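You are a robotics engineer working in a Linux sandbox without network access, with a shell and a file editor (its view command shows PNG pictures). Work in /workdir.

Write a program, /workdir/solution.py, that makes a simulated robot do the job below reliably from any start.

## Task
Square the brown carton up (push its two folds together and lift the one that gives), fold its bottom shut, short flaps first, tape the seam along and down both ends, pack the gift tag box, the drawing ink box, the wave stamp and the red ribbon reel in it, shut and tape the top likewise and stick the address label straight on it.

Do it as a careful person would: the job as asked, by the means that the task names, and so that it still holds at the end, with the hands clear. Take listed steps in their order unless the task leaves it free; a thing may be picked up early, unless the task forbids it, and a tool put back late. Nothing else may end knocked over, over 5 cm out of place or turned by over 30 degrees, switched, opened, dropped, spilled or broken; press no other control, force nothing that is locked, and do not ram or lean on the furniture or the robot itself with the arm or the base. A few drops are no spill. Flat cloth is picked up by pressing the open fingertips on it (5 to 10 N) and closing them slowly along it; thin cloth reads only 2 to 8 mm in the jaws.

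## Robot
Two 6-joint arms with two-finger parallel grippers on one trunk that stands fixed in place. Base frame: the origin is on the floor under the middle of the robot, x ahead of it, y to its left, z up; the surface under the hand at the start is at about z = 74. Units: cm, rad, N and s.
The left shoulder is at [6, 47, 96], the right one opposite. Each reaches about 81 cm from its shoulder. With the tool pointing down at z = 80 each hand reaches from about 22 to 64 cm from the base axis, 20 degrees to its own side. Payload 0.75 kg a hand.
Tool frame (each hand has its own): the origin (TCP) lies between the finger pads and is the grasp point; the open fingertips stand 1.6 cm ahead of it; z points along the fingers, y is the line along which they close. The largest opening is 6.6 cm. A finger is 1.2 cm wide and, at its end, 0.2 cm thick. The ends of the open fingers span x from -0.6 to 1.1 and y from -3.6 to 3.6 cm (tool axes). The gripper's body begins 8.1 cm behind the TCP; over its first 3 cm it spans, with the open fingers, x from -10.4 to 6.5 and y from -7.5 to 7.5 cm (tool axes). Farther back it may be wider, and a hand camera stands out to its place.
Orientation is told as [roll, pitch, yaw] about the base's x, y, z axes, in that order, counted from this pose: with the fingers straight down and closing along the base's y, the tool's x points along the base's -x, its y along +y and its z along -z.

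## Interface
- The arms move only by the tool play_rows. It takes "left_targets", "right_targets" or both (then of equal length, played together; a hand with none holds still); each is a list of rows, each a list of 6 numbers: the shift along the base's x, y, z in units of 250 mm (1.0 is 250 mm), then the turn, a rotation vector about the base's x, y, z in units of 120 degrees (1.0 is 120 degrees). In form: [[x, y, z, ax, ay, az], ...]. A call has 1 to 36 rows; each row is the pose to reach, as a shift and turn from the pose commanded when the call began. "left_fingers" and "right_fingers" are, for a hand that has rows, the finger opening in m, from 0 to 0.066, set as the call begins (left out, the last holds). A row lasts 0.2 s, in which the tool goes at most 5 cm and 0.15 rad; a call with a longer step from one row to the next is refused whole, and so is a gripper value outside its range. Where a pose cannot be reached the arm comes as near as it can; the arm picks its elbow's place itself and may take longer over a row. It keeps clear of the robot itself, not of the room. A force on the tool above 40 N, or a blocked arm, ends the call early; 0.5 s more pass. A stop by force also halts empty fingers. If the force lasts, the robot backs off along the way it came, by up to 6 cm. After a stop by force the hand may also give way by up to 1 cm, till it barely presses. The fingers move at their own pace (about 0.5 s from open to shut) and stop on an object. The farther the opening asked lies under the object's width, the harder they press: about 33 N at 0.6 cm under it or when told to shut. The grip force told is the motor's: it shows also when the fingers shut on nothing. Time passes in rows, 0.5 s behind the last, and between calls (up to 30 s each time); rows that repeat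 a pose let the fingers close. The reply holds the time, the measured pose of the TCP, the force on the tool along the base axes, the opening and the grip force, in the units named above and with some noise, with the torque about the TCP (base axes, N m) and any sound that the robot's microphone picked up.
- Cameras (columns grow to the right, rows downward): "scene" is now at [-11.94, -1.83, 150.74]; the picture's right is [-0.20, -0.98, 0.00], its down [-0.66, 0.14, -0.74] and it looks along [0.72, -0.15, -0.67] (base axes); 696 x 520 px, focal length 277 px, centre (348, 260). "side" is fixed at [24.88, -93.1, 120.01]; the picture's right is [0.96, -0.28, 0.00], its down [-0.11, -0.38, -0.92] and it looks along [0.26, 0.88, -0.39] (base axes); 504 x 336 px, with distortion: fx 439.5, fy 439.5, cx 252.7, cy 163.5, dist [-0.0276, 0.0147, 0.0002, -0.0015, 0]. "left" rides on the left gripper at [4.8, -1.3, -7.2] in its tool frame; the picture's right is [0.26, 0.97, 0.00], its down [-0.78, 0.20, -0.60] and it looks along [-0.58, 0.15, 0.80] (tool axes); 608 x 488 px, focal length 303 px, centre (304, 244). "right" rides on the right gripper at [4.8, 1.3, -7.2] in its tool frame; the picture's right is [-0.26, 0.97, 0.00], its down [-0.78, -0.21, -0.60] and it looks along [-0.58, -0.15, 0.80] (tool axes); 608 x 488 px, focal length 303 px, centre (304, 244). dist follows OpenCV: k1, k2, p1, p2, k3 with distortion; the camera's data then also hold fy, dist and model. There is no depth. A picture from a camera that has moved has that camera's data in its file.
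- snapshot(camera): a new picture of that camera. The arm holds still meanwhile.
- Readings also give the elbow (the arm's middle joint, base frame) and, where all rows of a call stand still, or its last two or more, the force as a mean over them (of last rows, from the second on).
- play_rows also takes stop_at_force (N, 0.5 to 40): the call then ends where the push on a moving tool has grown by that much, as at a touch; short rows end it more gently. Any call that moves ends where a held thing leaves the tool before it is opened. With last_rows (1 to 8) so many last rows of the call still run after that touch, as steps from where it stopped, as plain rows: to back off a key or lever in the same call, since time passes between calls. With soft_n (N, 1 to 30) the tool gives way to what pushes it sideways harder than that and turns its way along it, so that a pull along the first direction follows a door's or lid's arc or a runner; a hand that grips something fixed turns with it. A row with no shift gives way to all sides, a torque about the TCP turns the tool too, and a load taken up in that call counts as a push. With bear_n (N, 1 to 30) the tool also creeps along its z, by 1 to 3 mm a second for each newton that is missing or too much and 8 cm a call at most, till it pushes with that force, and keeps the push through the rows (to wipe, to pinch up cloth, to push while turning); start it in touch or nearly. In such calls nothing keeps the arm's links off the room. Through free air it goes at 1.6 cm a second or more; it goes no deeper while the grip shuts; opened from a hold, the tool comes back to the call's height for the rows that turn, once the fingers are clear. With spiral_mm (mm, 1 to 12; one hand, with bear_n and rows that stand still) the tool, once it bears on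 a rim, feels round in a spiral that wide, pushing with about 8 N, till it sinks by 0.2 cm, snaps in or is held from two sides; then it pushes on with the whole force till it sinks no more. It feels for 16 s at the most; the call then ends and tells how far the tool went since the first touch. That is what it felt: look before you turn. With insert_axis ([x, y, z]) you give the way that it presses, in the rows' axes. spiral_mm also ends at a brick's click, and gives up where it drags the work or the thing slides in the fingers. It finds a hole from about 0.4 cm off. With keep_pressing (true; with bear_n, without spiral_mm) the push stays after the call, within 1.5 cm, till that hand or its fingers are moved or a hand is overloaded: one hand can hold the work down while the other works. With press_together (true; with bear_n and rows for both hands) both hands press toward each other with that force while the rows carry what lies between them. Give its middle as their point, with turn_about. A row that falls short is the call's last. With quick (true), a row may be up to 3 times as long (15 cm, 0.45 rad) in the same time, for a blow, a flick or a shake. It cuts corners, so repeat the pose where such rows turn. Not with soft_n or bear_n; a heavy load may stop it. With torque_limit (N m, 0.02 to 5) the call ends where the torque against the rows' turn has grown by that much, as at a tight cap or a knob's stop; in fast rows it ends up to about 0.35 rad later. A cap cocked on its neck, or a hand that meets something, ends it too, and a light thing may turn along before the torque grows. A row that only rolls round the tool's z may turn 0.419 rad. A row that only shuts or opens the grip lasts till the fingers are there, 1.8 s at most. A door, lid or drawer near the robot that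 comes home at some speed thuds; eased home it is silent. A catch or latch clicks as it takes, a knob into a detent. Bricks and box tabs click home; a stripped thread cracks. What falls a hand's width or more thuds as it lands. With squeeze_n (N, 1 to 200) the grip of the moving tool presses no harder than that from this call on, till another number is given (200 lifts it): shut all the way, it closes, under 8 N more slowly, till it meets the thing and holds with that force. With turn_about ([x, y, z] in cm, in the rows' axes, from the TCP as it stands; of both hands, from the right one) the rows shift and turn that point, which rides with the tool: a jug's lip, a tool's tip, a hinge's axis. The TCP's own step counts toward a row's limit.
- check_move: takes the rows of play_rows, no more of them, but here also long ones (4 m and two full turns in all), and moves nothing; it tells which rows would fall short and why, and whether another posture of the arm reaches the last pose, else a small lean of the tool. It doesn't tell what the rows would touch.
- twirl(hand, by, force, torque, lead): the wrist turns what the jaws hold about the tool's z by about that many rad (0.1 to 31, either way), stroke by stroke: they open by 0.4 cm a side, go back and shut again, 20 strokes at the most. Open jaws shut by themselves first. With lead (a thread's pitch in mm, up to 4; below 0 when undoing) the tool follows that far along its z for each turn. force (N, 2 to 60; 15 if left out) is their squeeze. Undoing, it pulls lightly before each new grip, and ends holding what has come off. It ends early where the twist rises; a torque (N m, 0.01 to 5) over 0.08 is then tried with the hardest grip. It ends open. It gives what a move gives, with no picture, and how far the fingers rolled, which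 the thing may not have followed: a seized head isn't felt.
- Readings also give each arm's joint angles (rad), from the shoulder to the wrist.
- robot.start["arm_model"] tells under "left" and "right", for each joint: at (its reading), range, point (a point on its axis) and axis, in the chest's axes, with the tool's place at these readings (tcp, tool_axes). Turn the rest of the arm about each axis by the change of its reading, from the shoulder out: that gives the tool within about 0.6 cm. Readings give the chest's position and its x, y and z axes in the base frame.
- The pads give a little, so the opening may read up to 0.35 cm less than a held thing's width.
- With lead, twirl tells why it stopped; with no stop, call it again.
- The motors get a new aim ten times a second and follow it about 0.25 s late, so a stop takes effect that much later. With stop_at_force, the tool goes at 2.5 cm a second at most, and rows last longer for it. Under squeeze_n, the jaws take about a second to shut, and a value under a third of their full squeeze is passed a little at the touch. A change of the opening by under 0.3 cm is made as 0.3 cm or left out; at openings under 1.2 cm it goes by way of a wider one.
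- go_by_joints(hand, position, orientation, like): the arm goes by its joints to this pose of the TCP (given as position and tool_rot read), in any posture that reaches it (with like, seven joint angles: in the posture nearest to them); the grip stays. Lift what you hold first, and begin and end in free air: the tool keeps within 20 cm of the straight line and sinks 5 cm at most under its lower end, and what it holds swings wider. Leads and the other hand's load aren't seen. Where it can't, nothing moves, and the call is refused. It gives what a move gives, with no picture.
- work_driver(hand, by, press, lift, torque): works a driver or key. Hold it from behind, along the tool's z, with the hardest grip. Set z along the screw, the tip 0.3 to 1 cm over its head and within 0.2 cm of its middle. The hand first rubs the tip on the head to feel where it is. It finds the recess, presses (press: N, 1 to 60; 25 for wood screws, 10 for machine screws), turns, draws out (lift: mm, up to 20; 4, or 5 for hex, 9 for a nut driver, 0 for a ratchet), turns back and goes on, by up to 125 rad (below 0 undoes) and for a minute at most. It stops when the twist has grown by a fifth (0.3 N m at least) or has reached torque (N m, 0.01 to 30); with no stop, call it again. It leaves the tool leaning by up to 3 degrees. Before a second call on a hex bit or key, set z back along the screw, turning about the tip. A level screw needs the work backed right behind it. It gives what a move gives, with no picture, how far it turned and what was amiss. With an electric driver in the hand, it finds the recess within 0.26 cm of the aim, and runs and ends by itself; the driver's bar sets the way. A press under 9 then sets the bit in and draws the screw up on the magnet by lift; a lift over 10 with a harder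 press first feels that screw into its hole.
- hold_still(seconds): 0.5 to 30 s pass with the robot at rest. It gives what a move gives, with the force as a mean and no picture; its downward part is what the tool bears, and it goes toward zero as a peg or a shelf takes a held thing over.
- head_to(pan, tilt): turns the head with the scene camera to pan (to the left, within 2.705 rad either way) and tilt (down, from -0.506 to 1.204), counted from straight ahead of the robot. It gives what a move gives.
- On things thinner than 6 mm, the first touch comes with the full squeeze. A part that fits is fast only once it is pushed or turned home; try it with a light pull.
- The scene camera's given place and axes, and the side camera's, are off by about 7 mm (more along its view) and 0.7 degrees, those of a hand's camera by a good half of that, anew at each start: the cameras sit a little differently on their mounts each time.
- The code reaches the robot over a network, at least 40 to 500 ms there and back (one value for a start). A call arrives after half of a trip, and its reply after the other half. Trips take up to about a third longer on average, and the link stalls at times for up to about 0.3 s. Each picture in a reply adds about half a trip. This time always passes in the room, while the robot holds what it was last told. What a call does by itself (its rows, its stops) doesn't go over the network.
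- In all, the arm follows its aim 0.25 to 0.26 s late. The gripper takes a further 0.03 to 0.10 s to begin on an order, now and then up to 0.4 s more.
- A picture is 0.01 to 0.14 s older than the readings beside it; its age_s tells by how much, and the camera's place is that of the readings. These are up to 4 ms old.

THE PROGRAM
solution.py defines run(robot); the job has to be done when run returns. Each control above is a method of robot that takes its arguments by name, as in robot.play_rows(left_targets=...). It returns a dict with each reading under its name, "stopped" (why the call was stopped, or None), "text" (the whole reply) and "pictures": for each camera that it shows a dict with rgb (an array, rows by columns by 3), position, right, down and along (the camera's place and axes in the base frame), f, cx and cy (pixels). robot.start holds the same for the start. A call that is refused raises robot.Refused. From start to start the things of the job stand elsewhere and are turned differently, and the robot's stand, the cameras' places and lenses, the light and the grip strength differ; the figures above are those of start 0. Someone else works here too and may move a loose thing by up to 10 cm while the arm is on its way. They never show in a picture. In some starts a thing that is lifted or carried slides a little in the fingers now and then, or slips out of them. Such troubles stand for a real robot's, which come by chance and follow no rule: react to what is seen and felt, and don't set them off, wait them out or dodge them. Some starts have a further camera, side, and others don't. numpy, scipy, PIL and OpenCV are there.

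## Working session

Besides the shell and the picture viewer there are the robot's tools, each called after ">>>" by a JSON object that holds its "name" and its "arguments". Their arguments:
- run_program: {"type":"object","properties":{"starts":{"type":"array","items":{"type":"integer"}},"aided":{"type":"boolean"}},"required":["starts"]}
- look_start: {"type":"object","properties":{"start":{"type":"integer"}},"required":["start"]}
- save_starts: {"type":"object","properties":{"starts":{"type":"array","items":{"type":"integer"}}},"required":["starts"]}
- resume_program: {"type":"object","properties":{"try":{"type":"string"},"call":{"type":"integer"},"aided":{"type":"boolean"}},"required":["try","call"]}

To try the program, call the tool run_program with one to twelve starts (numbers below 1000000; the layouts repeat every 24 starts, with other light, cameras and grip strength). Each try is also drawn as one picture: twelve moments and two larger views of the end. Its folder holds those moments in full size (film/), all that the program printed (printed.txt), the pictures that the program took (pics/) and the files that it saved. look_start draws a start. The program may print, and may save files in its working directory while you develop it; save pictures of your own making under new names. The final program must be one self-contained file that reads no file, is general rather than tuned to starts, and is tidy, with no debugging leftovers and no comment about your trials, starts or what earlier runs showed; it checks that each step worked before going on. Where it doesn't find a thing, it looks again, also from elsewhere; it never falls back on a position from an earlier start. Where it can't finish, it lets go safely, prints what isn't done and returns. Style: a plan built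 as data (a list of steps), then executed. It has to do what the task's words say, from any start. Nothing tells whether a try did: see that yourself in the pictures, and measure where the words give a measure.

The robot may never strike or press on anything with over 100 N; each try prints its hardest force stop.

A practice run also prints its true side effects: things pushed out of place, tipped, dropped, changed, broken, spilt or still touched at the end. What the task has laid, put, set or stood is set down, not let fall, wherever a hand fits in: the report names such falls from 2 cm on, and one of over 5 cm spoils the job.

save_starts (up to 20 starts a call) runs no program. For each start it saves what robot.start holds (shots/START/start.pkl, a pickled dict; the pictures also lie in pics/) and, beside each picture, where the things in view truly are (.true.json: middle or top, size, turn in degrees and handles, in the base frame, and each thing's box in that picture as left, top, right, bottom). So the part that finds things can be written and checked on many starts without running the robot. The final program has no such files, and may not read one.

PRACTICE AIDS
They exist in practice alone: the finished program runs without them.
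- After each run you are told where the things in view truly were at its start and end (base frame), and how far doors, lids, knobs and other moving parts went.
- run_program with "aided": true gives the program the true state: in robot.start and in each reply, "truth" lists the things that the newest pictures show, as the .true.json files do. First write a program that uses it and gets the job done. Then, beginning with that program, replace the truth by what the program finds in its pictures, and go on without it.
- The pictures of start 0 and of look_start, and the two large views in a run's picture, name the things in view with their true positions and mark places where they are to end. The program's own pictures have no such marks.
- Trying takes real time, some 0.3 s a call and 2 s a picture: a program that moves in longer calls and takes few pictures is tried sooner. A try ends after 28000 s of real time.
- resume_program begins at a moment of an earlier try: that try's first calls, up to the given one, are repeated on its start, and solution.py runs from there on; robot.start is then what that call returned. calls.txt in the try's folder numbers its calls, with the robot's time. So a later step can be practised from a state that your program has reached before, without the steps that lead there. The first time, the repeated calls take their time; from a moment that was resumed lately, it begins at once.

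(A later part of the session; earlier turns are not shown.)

```bash
cd /workdir; cat src/g_carton.py
```

```text
# ---------------------------------------------------------------- squaring the carton

FLAT_Y, FLAT_HEADING = -16.5, 18.0
ASTRIDE = 3.0


def on_flat(tube, along, across, z=TABLE + 1.6):
    return placed(vec(along, across, 0), tube, z)


def lay_out_carton(job):
    """Slide the flat carton to where both hands reach its folds, pressing on it with the fingertips."""
    wanted = vec(max(42.5, job.edge + 8.5), FLAT_Y, FLAT_HEADING)
    for _ in range(7):
        job.park()
        tube = find_flat_carton(job.look())
        if tube is None:
            raise Trouble('the flat carton is not to be seen')
        job.tube = tube
        distance, turn = norm(tube[:2] - wanted[:2]), wanted[2] - tube[2]
        log('flat', tube); tc()
        if distance < 1.8 and abs(turn) < 6:
            return
        stages = [tube[:3] + (wanted - tube[:3]) * share for share in np.linspace(0, 1, 5)]
        spots = {'left': (-3, 6, -62, 42), 'right': (-3, -16, 45, 25)}
        ways = {hand: [tip_at(on_flat(stage, along, across), aim(heading, tilt)) for stage in stages]
                for hand, (along, across, heading, tilt) in spots.items()}
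        if job.left.posture_for(ways['left'])[0] < 0.05 or distance > 5:
            ways = {'right': [tip_at(on_flat(vec(*stage[:2], tube[2]), 0, -7), aim(45, 25)) for stage in stages]}
        job.travel({hand: [shifted(way[0], UP * 2)] + way for hand, way in ways.items()}, job.floor, dict.fromkeys(ways, 0))
        drag(job, ways, 7)
    raise Trouble('the flat carton does not slide into place')


def fold_point(tube, angle):
    """The outside of the upper right fold when the side walls stand at this angle."""
    across = -LENGTH / 2 - WIDTH * cosd(angle) - np.interp(angle, (0, 90, 150), (0.3, 0.2, 0))
    return on_flat(tube, 0, across, TABLE + BOARD + WIDTH * sind(angle) + np.interp(angle, (2, 40, 90), (-0.1, 0.2, 0.35)))


def right_hand_at(tube, point, tilt, width):
    """The right hand leaning to the left, with its front fingertip at a point and the other one behind and below it."""
    front = level(tube[2] + 90) * cosd(tilt) + UP * sind(tilt)
    return tip_at(point - front * (width / 2 + 0.1), aim(tube[2] + 90, tilt, -90))


def astride(tube, angle, back=0.0, above=0.0):
    """The right hand with one fingertip on the top wall and the other finger against the fold."""
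    tilt = np.interp(angle, (90, 150), (42, 22))
    overlap = ASTRIDE * (cosd(tilt) + sind(tilt) / tand(max(angle, 90 - tilt)))
    point = at_height(fold_point(tube, angle), TABLE + 2 * BOARD + WIDTH * sind(angle) + above)
    return right_hand_at(tube, point + level(tube[2] + 90) * (overlap - back), tilt, ASTRIDE)


def facing_fold(tube, angle, distance):
    """The open right hand with the fold midway between its fingertips, so far ahead of them."""
    axes = aim(tube[2] + 90, 42, -90)
    return tip_at(fold_point(tube, angle) - axes[:, 2] * distance, axes)


def left_stop(tube, tilt, back=0.0):
    """The left fingertips on the table at the lower left fold."""
    return tip_at(on_flat(tube, 0, LENGTH / 2 + 0.4 + back, TABLE + 0.1), aim(FLAT_HEADING - 100, tilt, -90))


def wall_angle(job, reach=4, turns=(0,)):
    """Find the carton lying on its side; returns how far its side walls stand open."""
    picture = job.look()
    fits = [locate(picture, tube_shape, vec(*job.tube[:3], angle, TABLE), reach, turns, (2, 2, 5, 12, 0)) for angle in (2, 18, 34, 55, 76, 94)]
    fit = max(fits, key=lambda fit: fit.edges * fit.fill)
    fit = refine(picture, tube_shape, fit.values, (1, 1, 3, 8, 0), slack=1)
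    log('tube', fit.values, fit.edges, fit.fill, fit.shown); tc()
    if not fit.good or fit.edges < 0.65:
        raise Trouble('the carton is not to be seen')
    job.tube = fit.values
    job.floor = max(LOW_FLOOR, TABLE + WIDTH * sind(min(job.tube[3], 90)) + 4)
    return job.tube[3]


def find_tube(job):
    job.park()
    return wall_angle(job, 13, range(-40, 41, 8))


def lift_fold(job):
    """Push the two folds of the flat carton together and lift the right one, till it stays somewhat open."""
    tube = job.tube
    leftward, stop = level(tube[2] + 90), left_stop(tube, 31)
    first = right_hand_at(tube, fold_point(tube, 2), 32, 1.3)
    first = shifted(first, UP * (TABLE + TIP * cosd(32) + 0.85 * sind(32) - first[0][2]))
    outside = {'left': left_stop(tube, 31, 1.7), 'right': shifted(first, -leftward * 1.7)}
    job.travel({'left': [shifted(outside['left'], UP * 4), stop, left_stop(tube, 43)],
                'right': [shifted(outside['right'], UP * 4)] + [astride(tube, angle) for angle in (10, 60, 110, 140)]},
               LOW_FLOOR, {'left': 0, 'right': 1.3})
    job.settle(*HANDS)
    job.press(outside, 2)
    job.move({'left': stop, 'right': first}, speed=2, hold=1, push={'left': -leftward * 3 - UP * 3, 'right': leftward * 3 - UP})
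    job.stay(HANDS, 6, push={'left': -leftward * 17 - UP * 7, 'right': leftward * 17})
    arms('folds')
    job.floor = TABLE + WIDTH + 4
    for angle, force, speed in ((7, 17, 2), (14, 13, 2.5), (25, 11, 3), (40, 9, 4), (55, 7, 4), (68, 6, 4), (45, 2, 6)):
        push = unit(stop[0] - fold_point(tube, angle)) * force
        job.move({'left': stop, 'right': right_hand_at(tube, fold_point(tube, angle), 32, 1.3)}, speed=speed, hold=1,
                 push={'left': -at_height(push, 0) - UP * 6, 'right': push})
    job.move({'right': right_hand_at(tube, fold_point(tube, 20) - leftward * 2, 32, 1.3)}, speed=6, push={'right': NONE})
    job.stay(['left'], 2, push={'left': NONE})
    job.move({'left': shifted(stop, leftward * 3 + UP * 5), 'right': facing_fold(tube, 25, 7)}, fingers={'right': 5.5})
    if wall_angle(job, 10) < 10:
        raise Trouble('the fold has not lifted')


def push_back(job):
    """Push the carton back to the right where it has crept away."""
    tube = job.tube
    way = [left_stop(tube, 45, back) for back in (2.5, FLAT_Y - tube[1])]
    job.travel({'left': [shifted(way[0], UP * 3)] + way}, job.floor, {'left': 0})
    job.settle('left')
    job.press({'left': way[0]}, 2)
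    job.move({'left': way[1]}, speed=5, hold=1, push={'left': NONE})
    job.move({'left': shifted(left_stop(tube, 45, FLAT_Y - tube[1] + 4), UP * 3)}, speed=8)
    tube[:2] += level(tube[2] + 90)[:2] * (FLAT_Y - tube[1])


def straddle_fold(job):
    """Put the left hand at the lower left fold as a stop, and the right one astride the upper right fold."""
    tube = job.tube
    angle, stop = tube[3], left_stop(tube, 43)
    job.travel({'left': [shifted(left_stop(tube, 43, 2), UP * 4), stop],
                'right': [facing_fold(tube, angle, 5)] + [astride(tube, stage) for stage in (angle, 90, 140)]},
               job.floor, {'left': 0, 'right': 5.5})
    job.settle(*HANDS)
    job.press({'left': left_stop(tube, 43, 2)}, 2)
    job.move({'left': stop, 'right': facing_fold(tube, angle, 1)}, speed=4, push={'left': -UP * 2})
    job.move({'right': facing_fold(tube, angle, -1.5)}, speed=4)
    job.move({'right': astride(tube, angle, 0.5)}, speed=3, fingers={'right': ASTRIDE})


def push_open(job):
    """Push the side walls upright, then bear on the top so that the carton stays without the stop."""
    tube, arm = job.tube, job.right
    leftward, stop = level(tube[2] + 90), left_stop(tube, 43)

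    def push_to(angle):
        force = np.interp(angle, (20, 60), (7, 5))
        job.move({'left': stop, 'right': astride(tube, angle)}, speed=4,
                 push={'left': -leftward * force - UP * 2, 'right': leftward * force - UP * np.interp(angle, (30, 86), (1, 8))})
        arms(f'{angle:.0f}')

    job.floor = TABLE + WIDTH + 4
    for angle in np.linspace(tube[3], 92, math.ceil(abs(92 - tube[3]) / 15) + 1):
        push_to(angle)
    seen = wall_angle(job)
    if seen < 70:
        raise Trouble('the side walls have not come up')
    if seen < 88:
        angle += 92 - seen
        push_to(angle)
    for _ in range(6):
        job.stay(HANDS, 3, push={'left': NONE, 'right': leftward * 5 - UP * 12})
        arms('bear', ['right'])
        if arm.force[2] > 17:
            break
        arm.trim = arm.trim - UP * np.clip((21 - arm.force[2]) / 15, 0.3, 0.8)
    job.move({'left': [shifted(stop, leftward + UP * 0.7), shifted(stop, leftward * 14 + UP * 12)]}, speed=12)
    job.tube = tube
    arms('left off'); tc(snap=True)
    return angle


def bend(job, angle):
    """Bend the carton past square as far as it goes and let it spring back."""
    tube, arm = job.tube, job.right
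    for stage in np.linspace(angle, 139, 6)[1:]:
        arm.trim = arm.trim * np.interp(stage, (110, 135), (1, 0.6))
        push = level(tube[2] + 90) * np.interp(stage, (90, 115), (5, 2)) - UP * np.interp(stage, (100, 135), (12, 9))
        job.move({'right': astride(tube, stage)}, speed=5, push={'right': push})
        arms(f'{stage:.0f}', ['right'])
    job.stay(['right'], 15)
    arms('over', ['right']); tc(snap=True)
    arm.trim = NONE
    job.move({'right': [astride(tube, 139 - 54 * share, 1.5 * share, 2 * share) for share in np.linspace(0.2, 1, 5)]},
             speed=7, push={'right': NONE}, fingers={'right': 5})
    job.move({'right': facing_fold(tube, 88, 7)}, fingers={'right': WIDEST})


def square_carton(job):
    for _ in range(7):
        angle = find_tube(job)
        if angle > 85:
            return
        if job.tube[1] > FLAT_Y + 9:
            push_back(job)
            continue
        if angle < 10:
            lift_fold(job)
        straddle_fold(job)
        bend(job, push_open(job))
    raise Trouble('the carton does not stay square')


# ---------------------------------------------------------------- turning the carton

ON_FLAPS, ON_BOTTOM, HALF_HEIGHT = TABLE + 12.1, TABLE + 5.25, 5.25


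@dataclass
class Box:
    """The standing carton; folds as in box_shape."""
    middle: np.ndarray
    heading: float
    skew: float = 0.0
    folds: np.ndarray = field(default_factory=lambda: np.zeros(4))

    @property
    def along(self):
        return level(self.heading)

    @property
    def across(self):
        return level(self.heading + 90)

    @property
    def top(self):
        return self.middle + UP * HALF_HEIGHT

    def hinge(self, flap):
        """The middle of an upper flap's hinge and the way out of the carton there."""
        sign, across = (1, -1)[flap % 2], level(self.heading + 90 - self.skew)
        if flap < 2:
            return self.middle + across * sign * (WIDTH + BOARD) / 2 + UP * LONG_HINGE, self.across * sign
        return self.middle + self.along * sign * (LENGTH + BOARD) / 2 + UP * SHORT_HINGE, np.cross(across, UP) * sign


def fit_box(picture, box, reach, turn):
    shape, guess = box_shape(box.middle[2]), vec(*box.middle[:2], box.heading, 0, *box.folds)
    guesses = [search(picture, shape, guess, reach, turns) for turns in ([0], range(-turn, turn + 1, 6))]
    guesses += [guesses[0] + np.eye(8)[2] * turn for turn in (-8, 8)]
    fits = [refine(picture, shape, start, (2, 2, 8, 8, 10, 10, 10, 10), slack=2) for start in guesses]
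    return refine(picture, shape, max(fits, key=lambda fit: fit.edges * fit.fill).values, (1, 1, 5, 5, 8, 8, 8, 8), slack=1)


def is_clear(fit):
    log('box', fit.values, fit.edges, fit.fill, fit.shown); tc()
    return fit.good and fit.edges > 0.65


def find_box(job, park=HANDS):
    if park:
        job.park(*park)
    for reach, turn in ((12, 30), (28, 84)):
        fit = fit_box(job.look(), job.box, reach, turn)
        if is_clear(fit):
            break
    if not fit.good:
        raise Trouble('the carton is not to be seen')
    job.box = Box(at_height(fit.values, job.box.middle[2]), fit.values[2], fit.values[3], fit.values[4:])
    job.floor = job.box.middle[2] + LONG_HINGE + FLAP * max(0, *map(cosd, job.box.folds)) + 2.5
    return job.box


def work_spot(job, y):
    return vec(np.clip(job.edge + 9.5, 43.5, 44.5), y, 0)


def tip_up(job):
    """Pinch the near flap of the top wall and swing the carton up by a quarter turn."""
    tube = job.tube
    middle, end = on_flat(tube, 0, -WIDTH / 2 * cosd(tube[3]), TABLE + BOARD + WIDTH / 2), work_spot(job, -14.5)
    pinch = yawed(tube[2]) @ vec(-10.7, -1 - WIDTH / 2 * cosd(tube[3]), 7.25)

    def pose(turn, clear=0.0, back=0.0):
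        axes = yawed((20 - tube[2]) * turn / 90) @ about(level(tube[2] + 90), turn)
        height = TABLE + clear + (ON_FLAPS - TABLE) * sind(turn) + (BOARD + WIDTH / 2) * cosd(turn)
        return at_height(middle + (end - middle) * turn / 90, height) + axes @ (pinch - level(tube[2]) * back), axes @ aim(tube[2] + 50, 90, 90)

    carry = [pose(turn, 3) for turn in range(0, 91, 15)]
    job.travel({'right': [pose(0, back=5), pose(0)] + carry + [pose(90, -0.3)]}, job.floor, {'right': 4.5})
    job.settle('right')
    job.move({'right': pose(0)}, speed=6, hold=1)
    job.grip('right', 0, 4, squeeze_n=200)
    arms('pinched', ['right']); tc(snap=True)
    if not 0.05 < job.right.width < 0.8:
        raise Trouble('the flap is not in the fingers')
    job.box, job.floor = Box(at_height(end, ON_FLAPS), -70), ON_FLAPS + 15
    job.move({'right': carry[:4]}, speed=7, spin=0.4); tc('half', True)
    job.move({'right': carry[4:]}, speed=7, spin=0.4, hold=1); tc('up', True)
    job.move({'right': pose(90, -0.3)}, speed=3, hold=2)
    job.grip('right', 3.5, 3)
    job.move({'right': pose(90, back=5)}, speed=8)


def stands(job):
    job.park()
    return job.box is not None and is_clear(fit_box(job.look(), job.box, 12, 30))


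def stand_up(job):
    for _ in range(4):
        if stands(job):
            job.tube = None
            return
        job.box = None
        square_carton(job)
        tip_up(job)
    raise Trouble('the carton does not stand')


def each_hand(pairs):
    return {hand: [pair[hand] for pair in pairs] for hand in pairs[0]}


def swinging_way(box, shift, turn, flap, roll):
    """From above an upper flap down to where it is pinched, then along with the carton."""
    (hinge, outward), fold = box.hinge(flap), box.folds[flap]
    rise = UP * cosd(fold) - outward * sind(fold)
    way = [(box.middle + shift * share + yawed(turn * share) @ (hinge - box.middle + rise * (FLAP - 2)),
            yawed(turn * share) @ aim(heading_of(outward), fold, roll)) for share in np.linspace(0, 1, 7)]
    return [shifted(way[0], rise * 5), *way, shifted(way[-1], yawed(turn) @ rise * 5)]


def swing(job, spot, heading, flap):
    """Pinch a standing flap, this one if it can be reached, and slide the carton to a spot and a heading."""
    box = job.box
    shift, turn = at_height(spot - box.middle, 0), heading - box.heading
    flaps = [k for k in dict.fromkeys((flap, 1, 0, 2, 3)) if box.folds[k] < (60 if k < 2 else 20)]
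    options = [(job.arms[hand].posture_for(way)[0], k, hand, way) for k in flaps for hand in HANDS
               for way in (swinging_way(box, shift, turn, k, roll) for roll in (90, -90))]
    _, _, hand, way = max(options, key=lambda o: min(o[0], 0.4) + (o[0] > 0.02) * (1 + (o[1] == flap) + (o[2] == 'right') + 3 * (box.folds[o[1]] < 20)))
    job.travel({hand: way}, job.floor, {hand: 4.5})
    job.settle(hand)
    job.move({hand: way[1]}, speed=8)
    job.grip(hand, 0, 4, squeeze_n=200)
    log('pinch', hand, job.arms[hand].width)
    if not 0.05 < job.arms[hand].width < 0.8:
        raise Trouble('the flap is not in the fingers')
    job.box = Box(box.middle + shift, heading, box.skew, box.folds)
    job.move({hand: way[2:-1]}, speed=8, spin=0.5, hold=1)
    job.settle(hand, within=0.5, free=(1, 1, 0))
    job.grip(hand, 3, 2)
    job.move({hand: way[-1]})


def bring_box(job, y, heading, flap, slacks=(1.8, 2.7, 3.2, 3.5)):
    for slack in slacks:
        box = find_box(job)
        if norm((box.middle - work_spot(job, y))[:2]) < slack and abs(box.heading - heading) < 2.5 * slack:
            return box
        swing(job, work_spot(job, y), heading, flap)
    raise Trouble('the carton does not come into place')


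def turn_round(job):
    """Turn the carton till its ends face the hands, and count its sides from there."""
    box = bring_box(job, -14.5, 110, 3)
    box.heading, box.folds = box.heading - 180, box.folds[[1, 0, 3, 2]]


# ---------------------------------------------------------------- folding

def fold_in(job, flaps, tilt, left_turn, force, folding):
    """Fold in one or both of two opposite flaps.  folding: the hands that fold; one that does not stops the carton at the wall."""
    hinges = dict(zip(HANDS, map(job.box.hinge, flaps)))
    rests = {hand: min(0, job.box.folds[flap]) for hand, flap in zip(HANDS, flaps)}
    first = min(rests[hand] for hand in folding)

    def on_flap(hand, angle, clear=0.4, share=1.0):
        (hinge, outward), radius = hinges[hand], np.interp(angle, (60, 95), (5.4, 4.7)) * share
        return tip_at(hinge + UP * (radius * cosd(angle) + clear * sind(angle)) - outward * (radius * sind(angle) - clear * cosd(angle)),
                      aim(heading_of(-outward) + left_turn * (hand == 'left'), tilt))

    def hands(angle, clear=0.4):
        return {hand: on_flap(hand, angle, clear) if hand in folding else on_flap(hand, 0, clear - 0.1, 0) for hand in HANDS}

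    def keep_up():
        """Trim the commands till the soft joints have caught up."""
        for _ in range(3):
            lags = [(arm.pose[0] - arm.goal[0]) @ hinges[hand][1] for hand, arm in job.arms.items()]
            if max(lags) < 0.5:
                return
            if sum(lags) > 3:
                job.move(outside, speed=6, push=dict.fromkeys(HANDS, NONE))
                raise Trouble('the flaps do not give')
            for hand, arm in job.arms.items():
                arm.trim = arm.trim + 0.8 * np.clip(arm.goal[0] - arm.pose[0], -1.5, 1.5) * (1, 1, hand in folding)
            job.stay(HANDS, 2)

    outside = {hand: on_flap(hand, rests[hand], 3) for hand in HANDS}
    job.travel(each_hand([outside, hands(first), hands(45), hands(98)]), job.floor, {'right': WIDEST, 'left': 0 if left_turn else WIDEST})
    job.settle(*HANDS)
    job.move(hands(first), speed=6)
    for angle in [*np.arange(75, first, -15)[::-1], 98]:
        pressing = force * np.interp(angle - first, (0, 35), (0.3, 1))
        job.move(hands(angle), speed=4, hold=1,
                 push={hand: -pressing * (outward * cosd(angle) + UP * sind(angle) * (hand in folding)) for hand, (_, outward) in hinges.items()})
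        if angle < 90:
            keep_up()
        for arm in job.arms.values():
            arm.trim = arm.trim * np.interp(angle, (30, 45, 60, 75), (1, 0.75, 0.5, 0))
    job.stay(HANDS, 8)
    arms('folded'); tc(snap=True)
    job.move(each_hand([hands(70, 1.5), hands(45, 2)]), speed=8, push=dict.fromkeys(HANDS, NONE))
    job.box.folds[[flap for hand, flap in zip(HANDS, flaps) if hand in folding]] = 50


def crease(job, flap):
    """Straddle an end wall and pinch its half-folded flap far down, so that it springs back to level; False if it did not go."""
    box = job.box
    hinge, outward = box.hinge(flap)

    def pose(width, height):
        return tip_at(hinge + box.across * 1.2 - outward * (width / 2 - max(0.3, width - 3.2)) + UP * height, aim(box.heading + 90, 8))

    job.travel({'right': [pose(4.5, 8), pose(4.5, -3.5)]}, job.floor, {'right': 4.5})
    job.settle('right')
    job.move({'right': [pose(4.5, 4), pose(4.5, -3.5)]}, speed=6)
    for width, rows in ((3.4, 2), (2.1, 10)):
        job.move({'right': pose(width, -3.5)}, fingers={'right': width}, hold=rows, squeeze_n=14)
    arms('crease', ['right']); tc(snap=True)
    creased = job.right.width < 2.7 and job.right.pose[0][2] - job.right.goal[0][2] < 1.8
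    job.move({'right': pose(4.5, -3.5)}, fingers={'right': 4.5}, hold=1)
    job.move({'right': pose(4.5, 6)}, speed=10)
    return creased


def crease_short_flaps(job):
    for flap in (2, 3):
        for _ in range(3):
            find_box(job)
            if crease(job, flap):
                job.box.folds[flap] = 88
                break
        else:
            raise Trouble('a short flap does not go down')


def fold_short_flaps(job):
    for _ in range(3):
        before = bring_box(job, -14.5, -70, 1).middle
        fold_in(job, (3, 2), 58, 0, 3.5, HANDS)
        if norm(find_box(job).middle - before) < 2.5:
            return crease_short_flaps(job)
    raise Trouble('the carton slides away from the hands')


def see_long_flaps(job):
    """Tell for each long flap whether it stands or has been folded in; returns their folds."""
    box, picture = find_box(job), job.look()
    fits = [refine(picture, box_shape(box.middle[2]), vec(*box.middle[:2], box.heading, box.skew, *pair, *box.folds[2:]), (1, 1, 3, 3, 10, 10, 0, 0))
            for pair in itertools.product(*({fold, 50 if fold < 30 else 0} for fold in box.folds[:2]))]
    log('flaps', *[(np.round(fit.values[4:6]).tolist(), round(fit.edges * 100)) for fit in fits])
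    box.folds = max(fits, key=lambda fit: fit.edges).values[4:]
    return box.folds[:2]


def fold_long_flaps(job):
    """The near flap first: half sprung back, it keeps the short flaps out of the far one's way."""
    for flap, hand, slacks in ((1, 'right', (1.8, 2.7, 3.2, 3.5)), (0, 'left', (3.5,) * 4)):
        for enough in (43, 43, 40, 37):
            if see_long_flaps(job)[flap] > enough:
                break
            bring_box(job, -9, -29, 1, slacks)
            fold_in(job, (0, 1), 52, 25, 7.5, (hand,))
        else:
            raise Trouble('a long flap still stands')
```

```bash
cd /workdir; cat src/h_tape.py
```

```text
# ---------------------------------------------------------------- taping

ROLLER = vec(23.5, -3.2, 0)
ROLL, TAPE_WIDTH = vec(12.45, 2.7, 0), 4.8
# The roller's way, counted from the middle of the carton's top: (along, up, lean of the gun, push along, push up).
TO_FAR_END = [(15, -3, 4, 0, 0), (14.5, -6, 0, 0, 0)]
UP_FAR_END = [(11.6, -6, 0, -6, 0), (11.6, -4, 3, -6, 0), (11.6, -2, 6, -6, 0)]
OVER_FAR_EDGE = [(11.6, 0, 9, -5, 0), (11.7, 2, 12, 0, 0), (8.8, 2, 17, 0, 0)]
ONTO_TOP = [(8.4, 1.3, 18, 0, -6), (7, 1.3, 21, 0, -9), (5.3, 1.3, 24, 0, -9)]
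ALONG_TOP = [(2, 1.3, 30, 0, -9), (-1.5, 1.3, 36, 0, -9), (-5, 1.3, 42, 0, -9), (-7.5, 1.3, 45, 0, -9)]
OVER_NEAR_EDGE = [(-9, 1.3, 47, 0, -9), (-10.3, 1.3, 48, 0, -9), (-12.8, 0.8, 51, 0, 0), (-12.9, -1.5, 54, 0, 0)]
DOWN_NEAR_END = [(-11.6, -1.7, 55, 7, 0), (-11.6, -3.2, 57, 7, 0), (-11.6, -4.7, 58, 7, 0), (-11.6, -6.2, 58, 7, 0)]
TOP_SPOTS, NEAR_END_SPOTS = [(along, 0) for along in np.linspace(-9, 8, 10)], [(-10.35, -1.7), (-10.35, -3.2)]
CUT = [(-11.6, -6.2, 44, 4, 0), (-11.6, -6.2, 36, 4, 0), (-11.8, -6.2, 30, 4, 0), (-12, -6.2, 24, 5, 0)]


def roller_at(box, along, up):
    return box.top + box.along * along + UP * up


def gun_at(job, along, up, lean, across=0.0):
    """The tool pose that puts the gun's roller there."""
    box = job.box
    x, y = box.along * sind(lean) - UP * cosd(lean), box.along * cosd(lean) + UP * sind(lean)
    axes = np.column_stack([x, y, np.cross(x, y)])
    return roller_at(box, along, up) + box.across * across + axes @ (job.gun_hold[0] - ROLLER), axes @ job.gun_hold[1]


def gun_axes(job):
    return job.right.pose[1] @ job.gun_hold[1].T


def on_gun(job, points):
    """Where points of the held gun are."""
    return job.right.pose[0] + (points - job.gun_hold[0]) @ gun_axes(job).T


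def sight_gun(job, shift_spread, bank_spread):
    """See how far the hand is off to the side and how far the gun has turned in it; returns how many of its parts were seen."""
    picture, axes = job.look(), gun_axes(job)
    view = (picture.eye - on_gun(job, ROLL)) @ axes
    facing = [level(heading_of(view) + turn) for turn in range(-60, 61, 15)]
    parts = [('tape', TAPE_WIDTH, [ROLL + way * 5.3 for way in facing])]
    if abs(view[0]) < 1.8 * abs(view[1]):
        parts += [('tape', TAPE_WIDTH, [ROLLER + way * 1.2 for way in facing]),
                  ('blue', 2.8 + 2.1 * abs(view[2] / view[1]), [vec(x, 0, 0) for x in np.arange(-4.5, 2)])]
    rows = []
    for paint, width, points in parts:
        seen = [(point[0], offset) for point in points
                if (offset := band_offset(picture, paint, on_gun(job, point), axes[:, 2], width)) is not None and abs(offset) < 5 * shift_spread]
        if seen:
            x, offset = np.median(seen, 0)
            rows.append((1, math.radians(x - job.gun_hold[0][0]), offset))
            log('    part', paint, x, len(seen), offset)
    table = np.array(rows + [(0.3 / shift_spread, 0, 0), (0, 0.3 / bank_spread, 0)])
    shift, bank = np.linalg.lstsq(table[:, :2], table[:, 2], rcond=None)[0]
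    job.right.seen_off(axes[:, 2] * shift)
    job.gun_hold = job.gun_hold[0], rot_y(math.radians(bank)) @ job.gun_hold[1]
    tg(shift, bank)
    return len(rows)


def roll_tape(job, stages, feel=False):
    """Lead the roller along its way, in the middle by sight.  feel: the card is taken to be where the roller comes to bear."""
    box, arm = job.box, job.right
    for along, up, lean, push_along, push_up in stages:
        job.move({'right': gun_at(job, along, up, lean)}, speed=3.5, spin=0.3, hold=1,
                 push={'right': box.along * push_along + UP * (push_up + GUN_WEIGHT)})
        log('stage', along, up, lean, 'w', arm.width, len(job.heard))
        sight_gun(job, 0.3, 1.5)
        off = on_gun(job, ROLLER) - roller_at(box, along, up)
        for way, push in ((box.across, 0), (box.along, push_along), (UP, push_up)):
            if not push:
                arm.trim = arm.trim - way * 0.6 * np.clip(off @ way, -1, 1)
            elif feel:
                arm.seen_off(-way * 0.7 * np.clip(off @ way, -1.2, 1.2))


def hold_flaps(job):
    """Press both long flaps down with the open left hand."""
    box = job.box
    pose = tip_at(box.top - box.along * 4, aim(box.heading - 28, 45))
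    job.travel({'left': [shifted(pose, UP * 7), pose]}, job.floor, {'left': WIDEST})
    job.settle('left')
    job.move({'left': shifted(pose, UP * 1.5)}, speed=5)
    if job.press({'left': pose}, 11)['left'] > 1.6:
        raise Trouble('the flaps do not lie flat')
    box.folds[:] = 90
    find_box(job, park=())


def hold_at(job, along, across):
    """Shift the left hand to press elsewhere on the top."""
    box = job.box
    pose = tip_at(box.top + box.along * along + box.across * across, aim(box.heading - 65, 55))
    job.shift('left', UP * 2.5, speed=8, push={'left': NONE})
    job.move({'left': shifted(pose, UP * 2.5)}, fingers={'left': 0})
    job.settle('left')
    job.press({'left': pose}, 13)


def start_tape(job):
    """Set the tape's end on the far end wall and roll up it; the roll is heard paying out once the tape has stuck."""
    arm = job.right
    for spread in ((1.5, 5), (0.5, 2)):
        job.move({'right': gun_at(job, 15, 2, 12)}, speed=10)
        job.settle('right')
        if sight_gun(job, *spread) < 2:
            raise Trouble('the tape gun is not to be seen in the hand')
    arm.bearing = (ROLLER - job.gun_hold[0]) @ job.gun_hold[1]
    for _ in range(4):
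        roll_tape(job, TO_FAR_END)
        job.heard = []
        roll_tape(job, UP_FAR_END)
        if 'rip' in job.heard:
            return
        arm.seen_off(job.box.along * 1.3)
    raise Trouble('the tape does not stick')


def cut_tape(job):
    """Lean the gun's blade into the tape till it is heard to part."""
    job.heard = []
    roll_tape(job, CUT[:-1])
    if 'snap' not in job.heard:
        roll_tape(job, CUT[-1:])
    job.move({'right': gun_at(job, -16.5, -5, 36)}, speed=5, push={'right': UP * GUN_WEIGHT})
    job.right.bearing = NONE
    job.shift('right', UP * 12, speed=10)


def tape_seam(job):
    find_box(job)
    take_gun(job)
    stages = TO_FAR_END + UP_FAR_END + OVER_FAR_EDGE + ONTO_TOP + ALONG_TOP + OVER_NEAR_EDGE + DOWN_NEAR_END + CUT
    job.travel({'right': [gun_at(job, 15, 0, 10, -16), gun_at(job, 15, 2, 12)] + [gun_at(job, *stage[:3]) for stage in stages]},
               LOW_FLOOR, push={'right': UP * GUN_WEIGHT})
    hold_flaps(job)
    start_tape(job)
    roll_tape(job, OVER_FAR_EDGE)
    roll_tape(job, ONTO_TOP, feel=True)
    hold_at(job, 0, 5.2)
    roll_tape(job, ALONG_TOP, feel=True)
    hold_at(job, 2, 0.5)
    job.stay(['left'], 2, push={'left': -job.box.along * 3 - UP * 14})
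    roll_tape(job, OVER_NEAR_EDGE)
    roll_tape(job, DOWN_NEAR_END, feel=True)
    cut_tape(job)
    job.stay(['left'], 2, push={'left': NONE})
    job.shift('left', UP * 3, speed=8)
    job.park('left')


def bare_spots(picture, box, spots):
    """Those spots (along, up) of the carton's middle line that are not yellower than the card to both sides."""
    offsets = np.add.outer((-5, 0, 5), np.linspace(-0.7, 0.7, 5))[..., None] * box.across
    blues = [sample(picture.hue[..., 1], picture.project(roller_at(box, *spot) + offsets)).mean(1) for spot in spots]
    log('blues', *[round(100 * (middle - min(left, right))) for left, middle, right in blues])
    return [spot for spot, (left, middle, right) in zip(spots, blues) if middle > min(left, right) - 0.12]


def check_tape(job, put_away):
    """The tape has to lie along the seam and reach down the near end; if it does not, tape once more."""
    box = find_box(job)
    if len(bare_spots(job.look(), box, TOP_SPOTS + NEAR_END_SPOTS)) > 1:
        tape_seam(job)
        put_away(job)
        raise Trouble('the tape did not cover the seam')


# ---------------------------------------------------------------- turning the carton over

PIVOT = 3.4


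def by_sides(pivot, heading, turn=0, clear=0.0):
    """Both hands at the carton's long walls, the right one turned so far about the line between them."""
    leftward, half = level(heading + 90), WIDTH / 2 + BOARD + clear
    askew = np.interp(heading, (-29, -8), (1, 0))
    return {'right': tip_at(pivot - leftward * half, aim(heading + 90, 90, 180 - turn) @ rot_y(math.radians(-17 * cosd(turn)))),
            'left': tip_at(pivot + leftward * half, aim(heading - 81 + 24 * askew, 72 - 16 * askew))}


def squeeze(heading, force):
    return {'right': level(heading + 90) * force, 'left': -level(heading + 90) * force}


def take_sides(job, pivot, onward, width, force):
    heading = job.box.heading
    job.travel(each_hand([by_sides(pivot + UP * 5, heading, clear=5), by_sides(pivot, heading)] + onward), job.floor, {'left': 0, 'right': width})
    job.move(by_sides(pivot, heading, clear=3), speed=8)
    job.settle(*HANDS)
    job.move(by_sides(pivot, heading, clear=0.3), speed=4)
    job.move(by_sides(pivot, heading), hold=4, push=squeeze(heading, force))
    arms('squeezed')


def leave_sides(job, pivot, turn):
    job.move(by_sides(pivot, job.box.heading, turn, 1), hold=2, push=dict.fromkeys(HANDS, NONE))
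    job.move(by_sides(pivot + UP * 3, job.box.heading, turn, 5), speed=8)


def slide_box(job, y, heading):
    """Slide the carton on its flaps between both hands."""
    for _ in range(4):
        box = find_box(job)
        shift, turn = at_height(work_spot(job, y) - box.middle, 0), heading - box.heading
        if norm(shift) < 2.5 and abs(turn) < 7:
            return
        pivot = box.middle - UP * 2
        stages = [(pivot + shift * share, box.heading + turn * share) for share in (1 / 3, 2 / 3, 1)]
        take_sides(job, pivot, [by_sides(*stage) for stage in stages], WIDEST, 4)
        for stage in stages:
            job.move(by_sides(*stage), speed=6, push=squeeze(stage[1], 4))
        box.middle, box.heading = box.middle + shift, heading
        leave_sides(job, pivot + shift, 0)
    raise Trouble('the carton does not come into place')


def has_risen(job, height):
    """Does the carton hang so much higher than it stood?"""
    picture, box = job.look(), job.box
    standing = box_shape(box.middle[2])
    fits = [refine(picture, lambda values: [(paints, part + UP * rise) for paints, part in standing(values)],
                   vec(*box.middle[:2], box.heading, box.skew, *box.folds), (1.5, 1.5, 4, 0, 0, 0, 0, 0)) for rise in (0, height)]
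    log('risen', *[(round(fit.edges * 100), round(fit.fill * 100)) for fit in fits]); tc()
    return fits[1].edges * fits[1].fill > fits[0].edges * fits[0].fill


def lift_box(job, height):
    """Take the carton between both hands, near its open end, and lift it; returns the point between the hands."""
    for force in (11, 14, 17):
        slide_box(job, -15, -3)
        box = job.box
        pivot = box.middle - UP * PIVOT
        carry = [by_sides(pivot + UP * height, box.heading, turn) for turn in range(0, 181, 15)]
        take_sides(job, pivot, carry + [by_sides(at_height(pivot, ON_BOTTOM + PIVOT), box.heading, 180)], 4, force)
        job.move(carry[0], speed=6)
        if has_risen(job, height):
            return pivot + UP * height
        job.move(by_sides(pivot, box.heading), speed=5)
        leave_sides(job, pivot, 0)
    raise Trouble('the carton slips between the hands')


def turn_over(job):
    """Turn the carton between both hands onto its taped bottom; its weight helps."""
    if job.box.middle[2] > ON_BOTTOM + 1:
        high, heading, skew = lift_box(job, 7.3), job.box.heading, job.box.skew
        low = at_height(high, ON_BOTTOM + PIVOT)
        job.move(each_hand([by_sides(high, heading, turn) for turn in range(15, 181, 15)] + [by_sides(low + UP * 3, heading, 180)]), speed=7)
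        tc('low', True)
        job.move(by_sides(low - UP * 0.3, heading, 180), speed=4, hold=1)
        job.box, job.floor = Box(at_height(low, ON_BOTTOM), heading, -skew), ON_BOTTOM + 15
        leave_sides(job, low, 180)
    box = find_box(job)
    bottom_up = Box(at_height(box.middle, ON_FLAPS), box.heading, -box.skew, np.full(4, 90.0))
    if len(bare_spots(job.look(), bottom_up, TOP_SPOTS)) < len(TOP_SPOTS) / 3:
        job.box = bottom_up
        raise Trouble('the carton has not turned over')


# ---------------------------------------------------------------- packing

def spread_flaps(job):
    """Bend the long flaps outward, out of the hand's way."""
    for _ in range(3):
        box = find_box(job)
        if max(box.folds[:2]) < -15:
            return
        outward = {'left': box.across, 'right': -box.across}

        def hands(out, up):
            return {hand: tip_at(box.middle + outward[hand] * ((WIDTH + BOARD) / 2 + out) + UP * (LONG_HINGE + up),
                                 aim(heading_of(-outward[hand]) + 25 * (hand == 'left'), 40)) for hand in HANDS}

        way = [hands(*stage) for stage in ((-2.7, 5.2), (0, 5.2), (2.5, 4.5), (4, 3.3), (4.6, 2.3))]
        job.travel(each_hand([hands(-2.7, 10.5)] + way), job.floor, {'left': 0, 'right': 5})
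        job.settle(*HANDS)
        job.move(way[0], speed=6)
        job.move(each_hand(way[1:]), speed=4, hold=4, push={hand: outward[hand] * 3 - UP * 2 for hand in HANDS})
        arms('spread'); tc('', True)
        job.move(hands(1, 11), push=dict.fromkeys(HANDS, NONE))
        box.folds[:2] = -28
    raise Trouble('the long flaps do not stay spread')


def lies_inside(job, goods):
    """Look down into the carton for the paint that tells a thing."""
    box = job.box
    job.travel({'right': (box.top + UP * 12, aim(box.heading + 90, -5))}, job.floor, {'right': WIDEST})
    picture = job.look('right')
    paints = ' '.join(sorted(set(goods.lies[goods.lie][1].split()) - {'card', 'white'}))
    floor = placed(cuboid(np.arange(-9, 9, 0.5), np.arange(-6, 6, 0.5), (goods.size[2],)), vec(*box.middle[:2], box.heading), TABLE + 2 * BOARD)
    log('inside', goods.name, *[(other.name[:4], round(sample(picture.paint(' '.join(sorted(set(other.lies[other.lie][1].split()) - {'card', 'white'}))), picture.project(floor)[None]).sum() / 4, 1)) for other in job.goods], ti(goods.name))
    return sample(picture.paint(paints), picture.project(floor)[None]).sum() / 4 > 1.5


def pack(job, name, along, across, slant, beyond):
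    """Set a thing down in the carton.  slant: how far the hand leans toward the end where the thing goes."""
    goods = next(goods for goods in job.goods if goods.name == name)
    box, arm = find_box(job), job.right
    if goods.place is None and lies_inside(job, goods):
        return
    for _ in range(5):
        if pick(job, 'right', goods, tilts=(22,), beyonds=(beyond,)):
            break
        move_one(job, HANDS, [goods])
    else:
        raise Trouble(f'the right hand cannot get at the {goods.name}')
    axes = about(box.across, -slant) @ aim(heading_of(box.across * across), 22)
    foot = TABLE + 2 * BOARD - (arm.load @ axes[2]).min()

    def pose(share, z):
        return at_height(box.middle, z) + box.along * along * share + box.across * across, axes

    job.travel({'right': [pose(0.7, box.top[2] + 11), pose(1, foot)]}, job.floor)
    job.settle('right')
    job.move({'right': pose(0.7, foot + 5)}, speed=8)
    job.settle('right')
    job.move({'right': pose(1, foot + 3.5)}, speed=5)
    check_hold(job, 'right')
    job.lower('right', pose(1, foot - 0.5))
    arms('in', ['right']); job.look('right'); log('   before', ti(goods.name))
    arm.load, job.held['right'] = None, None
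    job.grip('right', min(WIDEST, arm.width + 1.2), 3)
    job.move({'right': [pose(1, arm.goal[0][2] + 2), pose(0.7, arm.goal[0][2] + 5), pose(0.7, box.top[2] + 10)]}, speed=8)
    if not lies_inside(job, goods):
        raise Trouble(f'the {goods.name} is not to be seen in the carton')


# ---------------------------------------------------------------- the label

LABEL_ASIDE = 2.4


def shut_shape(values):
    """The taped carton.  Parameters: x, y, heading, height of its top."""
    a, b = LENGTH / 2 + BOARD, WIDTH / 2 + BOARD
    return [('card tape', placed(cuboid((-a, a), (-b, b), (-2 * HALF_HEIGHT, 0)), values, values[3]))]


def sheet_shape(values):
    """The label in the air.  Parameters: the middle of its near edge, then its heading, slope and bank."""
    axes = Rotation.from_euler('ZYX', values[3:], degrees=True).as_matrix()
    return [('white', values[:3] + cuboid((0, 11.4), (-3.8, 3.8), (0,)) @ axes.T)]


def label_over(box, above, ahead):
    return tip_at(box.top + box.across * LABEL_ASIDE + box.along * (ahead - 4.6) + UP * above, aim(box.heading, 70, -90))


def drag_box(job, y, heading):
    """Slide the shut carton with the fingertips of both hands on its top."""
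    for _ in range(4):
        box = find_box(job)
        shift, turn = at_height(work_spot(job, y) - box.middle, 0), heading - box.heading
        if norm(shift) < 2.5 and abs(turn) < 8:
            return
        spots = {'left': (-5, 4.5, -60, 45), 'right': (4, -4.5, 45, 25)}
        ways = {hand: [tip_at(box.top + UP * 0.3 + shift * share + yawed(box.heading + turn * share) @ vec(along, across, 0), aim(toward, tilt))
                       for share in np.linspace(0, 1, 5)] for hand, (along, across, toward, tilt) in spots.items()}
        if job.left.posture_for(ways['left'])[0] < 0.05:
            ways = {'right': [tip_at(box.top + UP * 0.3 + shift * share, aim(45, 25)) for share in (0, 1)]}
        job.travel({hand: [shifted(way[0], UP * 2.5)] + way for hand, way in ways.items()}, job.floor, dict.fromkeys(ways, 0))
        job.settle(*ways)
        drag(job, ways, 7)
        box.middle, box.heading = box.middle + shift, heading
    raise Trouble('the carton does not come into place')


def take_label(job):
    """Pinch the label's free edge and draw it off the feeder."""
    arm = job.left
    seen = find_label(job.look(), job.label, 12)
    job.label = job.label if seen is None else seen
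    edge, heading = at_height(job.label, LABEL_HEIGHT) - level(job.label[2]) * 5.7, job.label[2]

    def pose(back, above):
        return edge - level(heading) * (0.4 + back) + UP * (0.5 + above), aim(heading, 70, -90)

    job.travel({'left': [pose(6, 2), pose(0, 0), pose(11, 14), label_over(job.box, 10, 1.5)]}, job.floor, {'left': 3})
    for back, above, slack in ((6, 2, 2.5), (3, 0.6, 1)):
        job.move({'left': pose(back, above)}, speed=6)
        job.settle('left')
        fit = refine(job.look('left'), sheet_shape, vec(*edge, heading, 0, 0), (2, 2, 1, 6, 4, 4), slack=slack, on_dark=True)
        log('label', fit.values - vec(*edge, heading, 0, 0), fit.edges, fit.fill, fit.shown, ti('address label'))
        if not fit.good:
            raise Trouble('the label is not to be seen from the hand')
        edge, heading = fit.values[:3], fit.values[3]
    job.move({'left': pose(0, 0)}, speed=4)
    job.settle('left', within=0.15)
    for back in (0, 0.4):
        job.move({'left': pose(back, 0)}, speed=4)
        job.grip('left', 0, 5, squeeze_n=200)
        arms('pinch', ['left'])
        if arm.width < 0.25:
            break
        job.grip('left', 3)
    else:
        job.move({'left': pose(6, 2)}, speed=6)
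        raise Trouble('more than the label is in the fingers')
    job.move({'left': [pose(3, 0), pose(7, 1), pose(11, 6), pose(11, 14)]}, speed=6)
    job.move({'left': label_over(job.box, 10, 1.5)}, speed=10)
    if find_label(job.look(), job.label, 1) is not None:
        raise Trouble('the label is still on the feeder')


def dab(box, along, across):
    return tip_at(box.top + box.along * along + box.across * across, aim(box.heading + 70, 18))


def lay_label(job):
    """Lower the label, far end first, onto the top as the left camera sees it; the right hand holds it while the left one lets go."""
    box = seen = find_box(job, park=('right',))
    job.move({'left': label_over(box, 10, 1.5)}, speed=10)
    job.settle('left')
    fit = refine(job.look('left'), shut_shape, vec(*box.middle[:2], box.heading, box.top[2]), (1.5, 1.5, 4, 1), slack=2.5)
    if fit.edges > 0.5:
        seen = Box(vec(*fit.values[:2], fit.values[3] - HALF_HEIGHT), fit.values[2])
    log('over', seen.middle - box.middle, seen.heading - box.heading, fit.edges, ti('address label'))
    job.move({'left': label_over(seen, 7.5, 1.5)}, speed=5)
    job.settle('left')
    job.move({'left': [label_over(seen, *stage) for stage in ((6, 1.5), (4.5, 1), (3, 0.5), (1.5, 0.1), (0.7, 0))]}, speed=4, hold=1)
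    spot = dab(box, 2, LABEL_ASIDE)
    job.travel({'right': [shifted(spot, UP * 3), spot]}, job.floor + 3, {'right': 0})
    job.settle('right')
    job.press({'right': spot}, 6)
    job.grip('left', 1.2)
    job.move({'left': [label_over(seen, *stage) for stage in ((1, -2), (1.5, -6), (9, -8))]}, speed=4)
    job.shift('right', UP * 3, speed=6, push={'right': NONE})


def label_on_box(job):
    """How far along and across the top the label lies, and how far it is turned."""
    box = find_box(job)
    place = find_label(job.look(), vec(*box.top[:2], box.heading, box.top[2] + 0.1), 8)
    if place is None:
        raise Trouble('the label is not on the carton')
    off = at_height(place - np.append(box.top, 0), 0)
    log('on box', off @ box.along, off @ box.across, wrap(place[2] - box.heading, 180), ti('address label'))
    return off @ box.along, off @ box.across, wrap(place[2] - box.heading, 180)


def press_label(job):
    along, across, _ = label_on_box(job)
    spots = [dab(job.box, along + x, across + y) for x, y in ((-1.5, 0), (-4.4, 0), (-4.4, 2.4), (0, 2.4), (4.4, 2.4), (4.4, -2.4), (0, -2.4), (-4.4, -2.4))]
    job.travel({'right': [shifted(spots[0], UP * 3)] + spots}, job.floor, {'right': 0})
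    job.settle('right')
    job.press({'right': spots[0]}, 6)
    for spot in spots[1:]:
        job.shift('right', UP * 1.8, speed=6, push={'right': NONE})
        job.move({'right': shifted(spot, UP * 1.8)}, speed=8)
        job.move({'right': spot}, speed=4, hold=2, push={'right': -UP * 6})
    job.shift('right', UP * 3, speed=6, push={'right': NONE})


def check_label(job):
    if abs(label_on_box(job)[2]) > 8:
        raise Trouble('the label does not lie straight')
```

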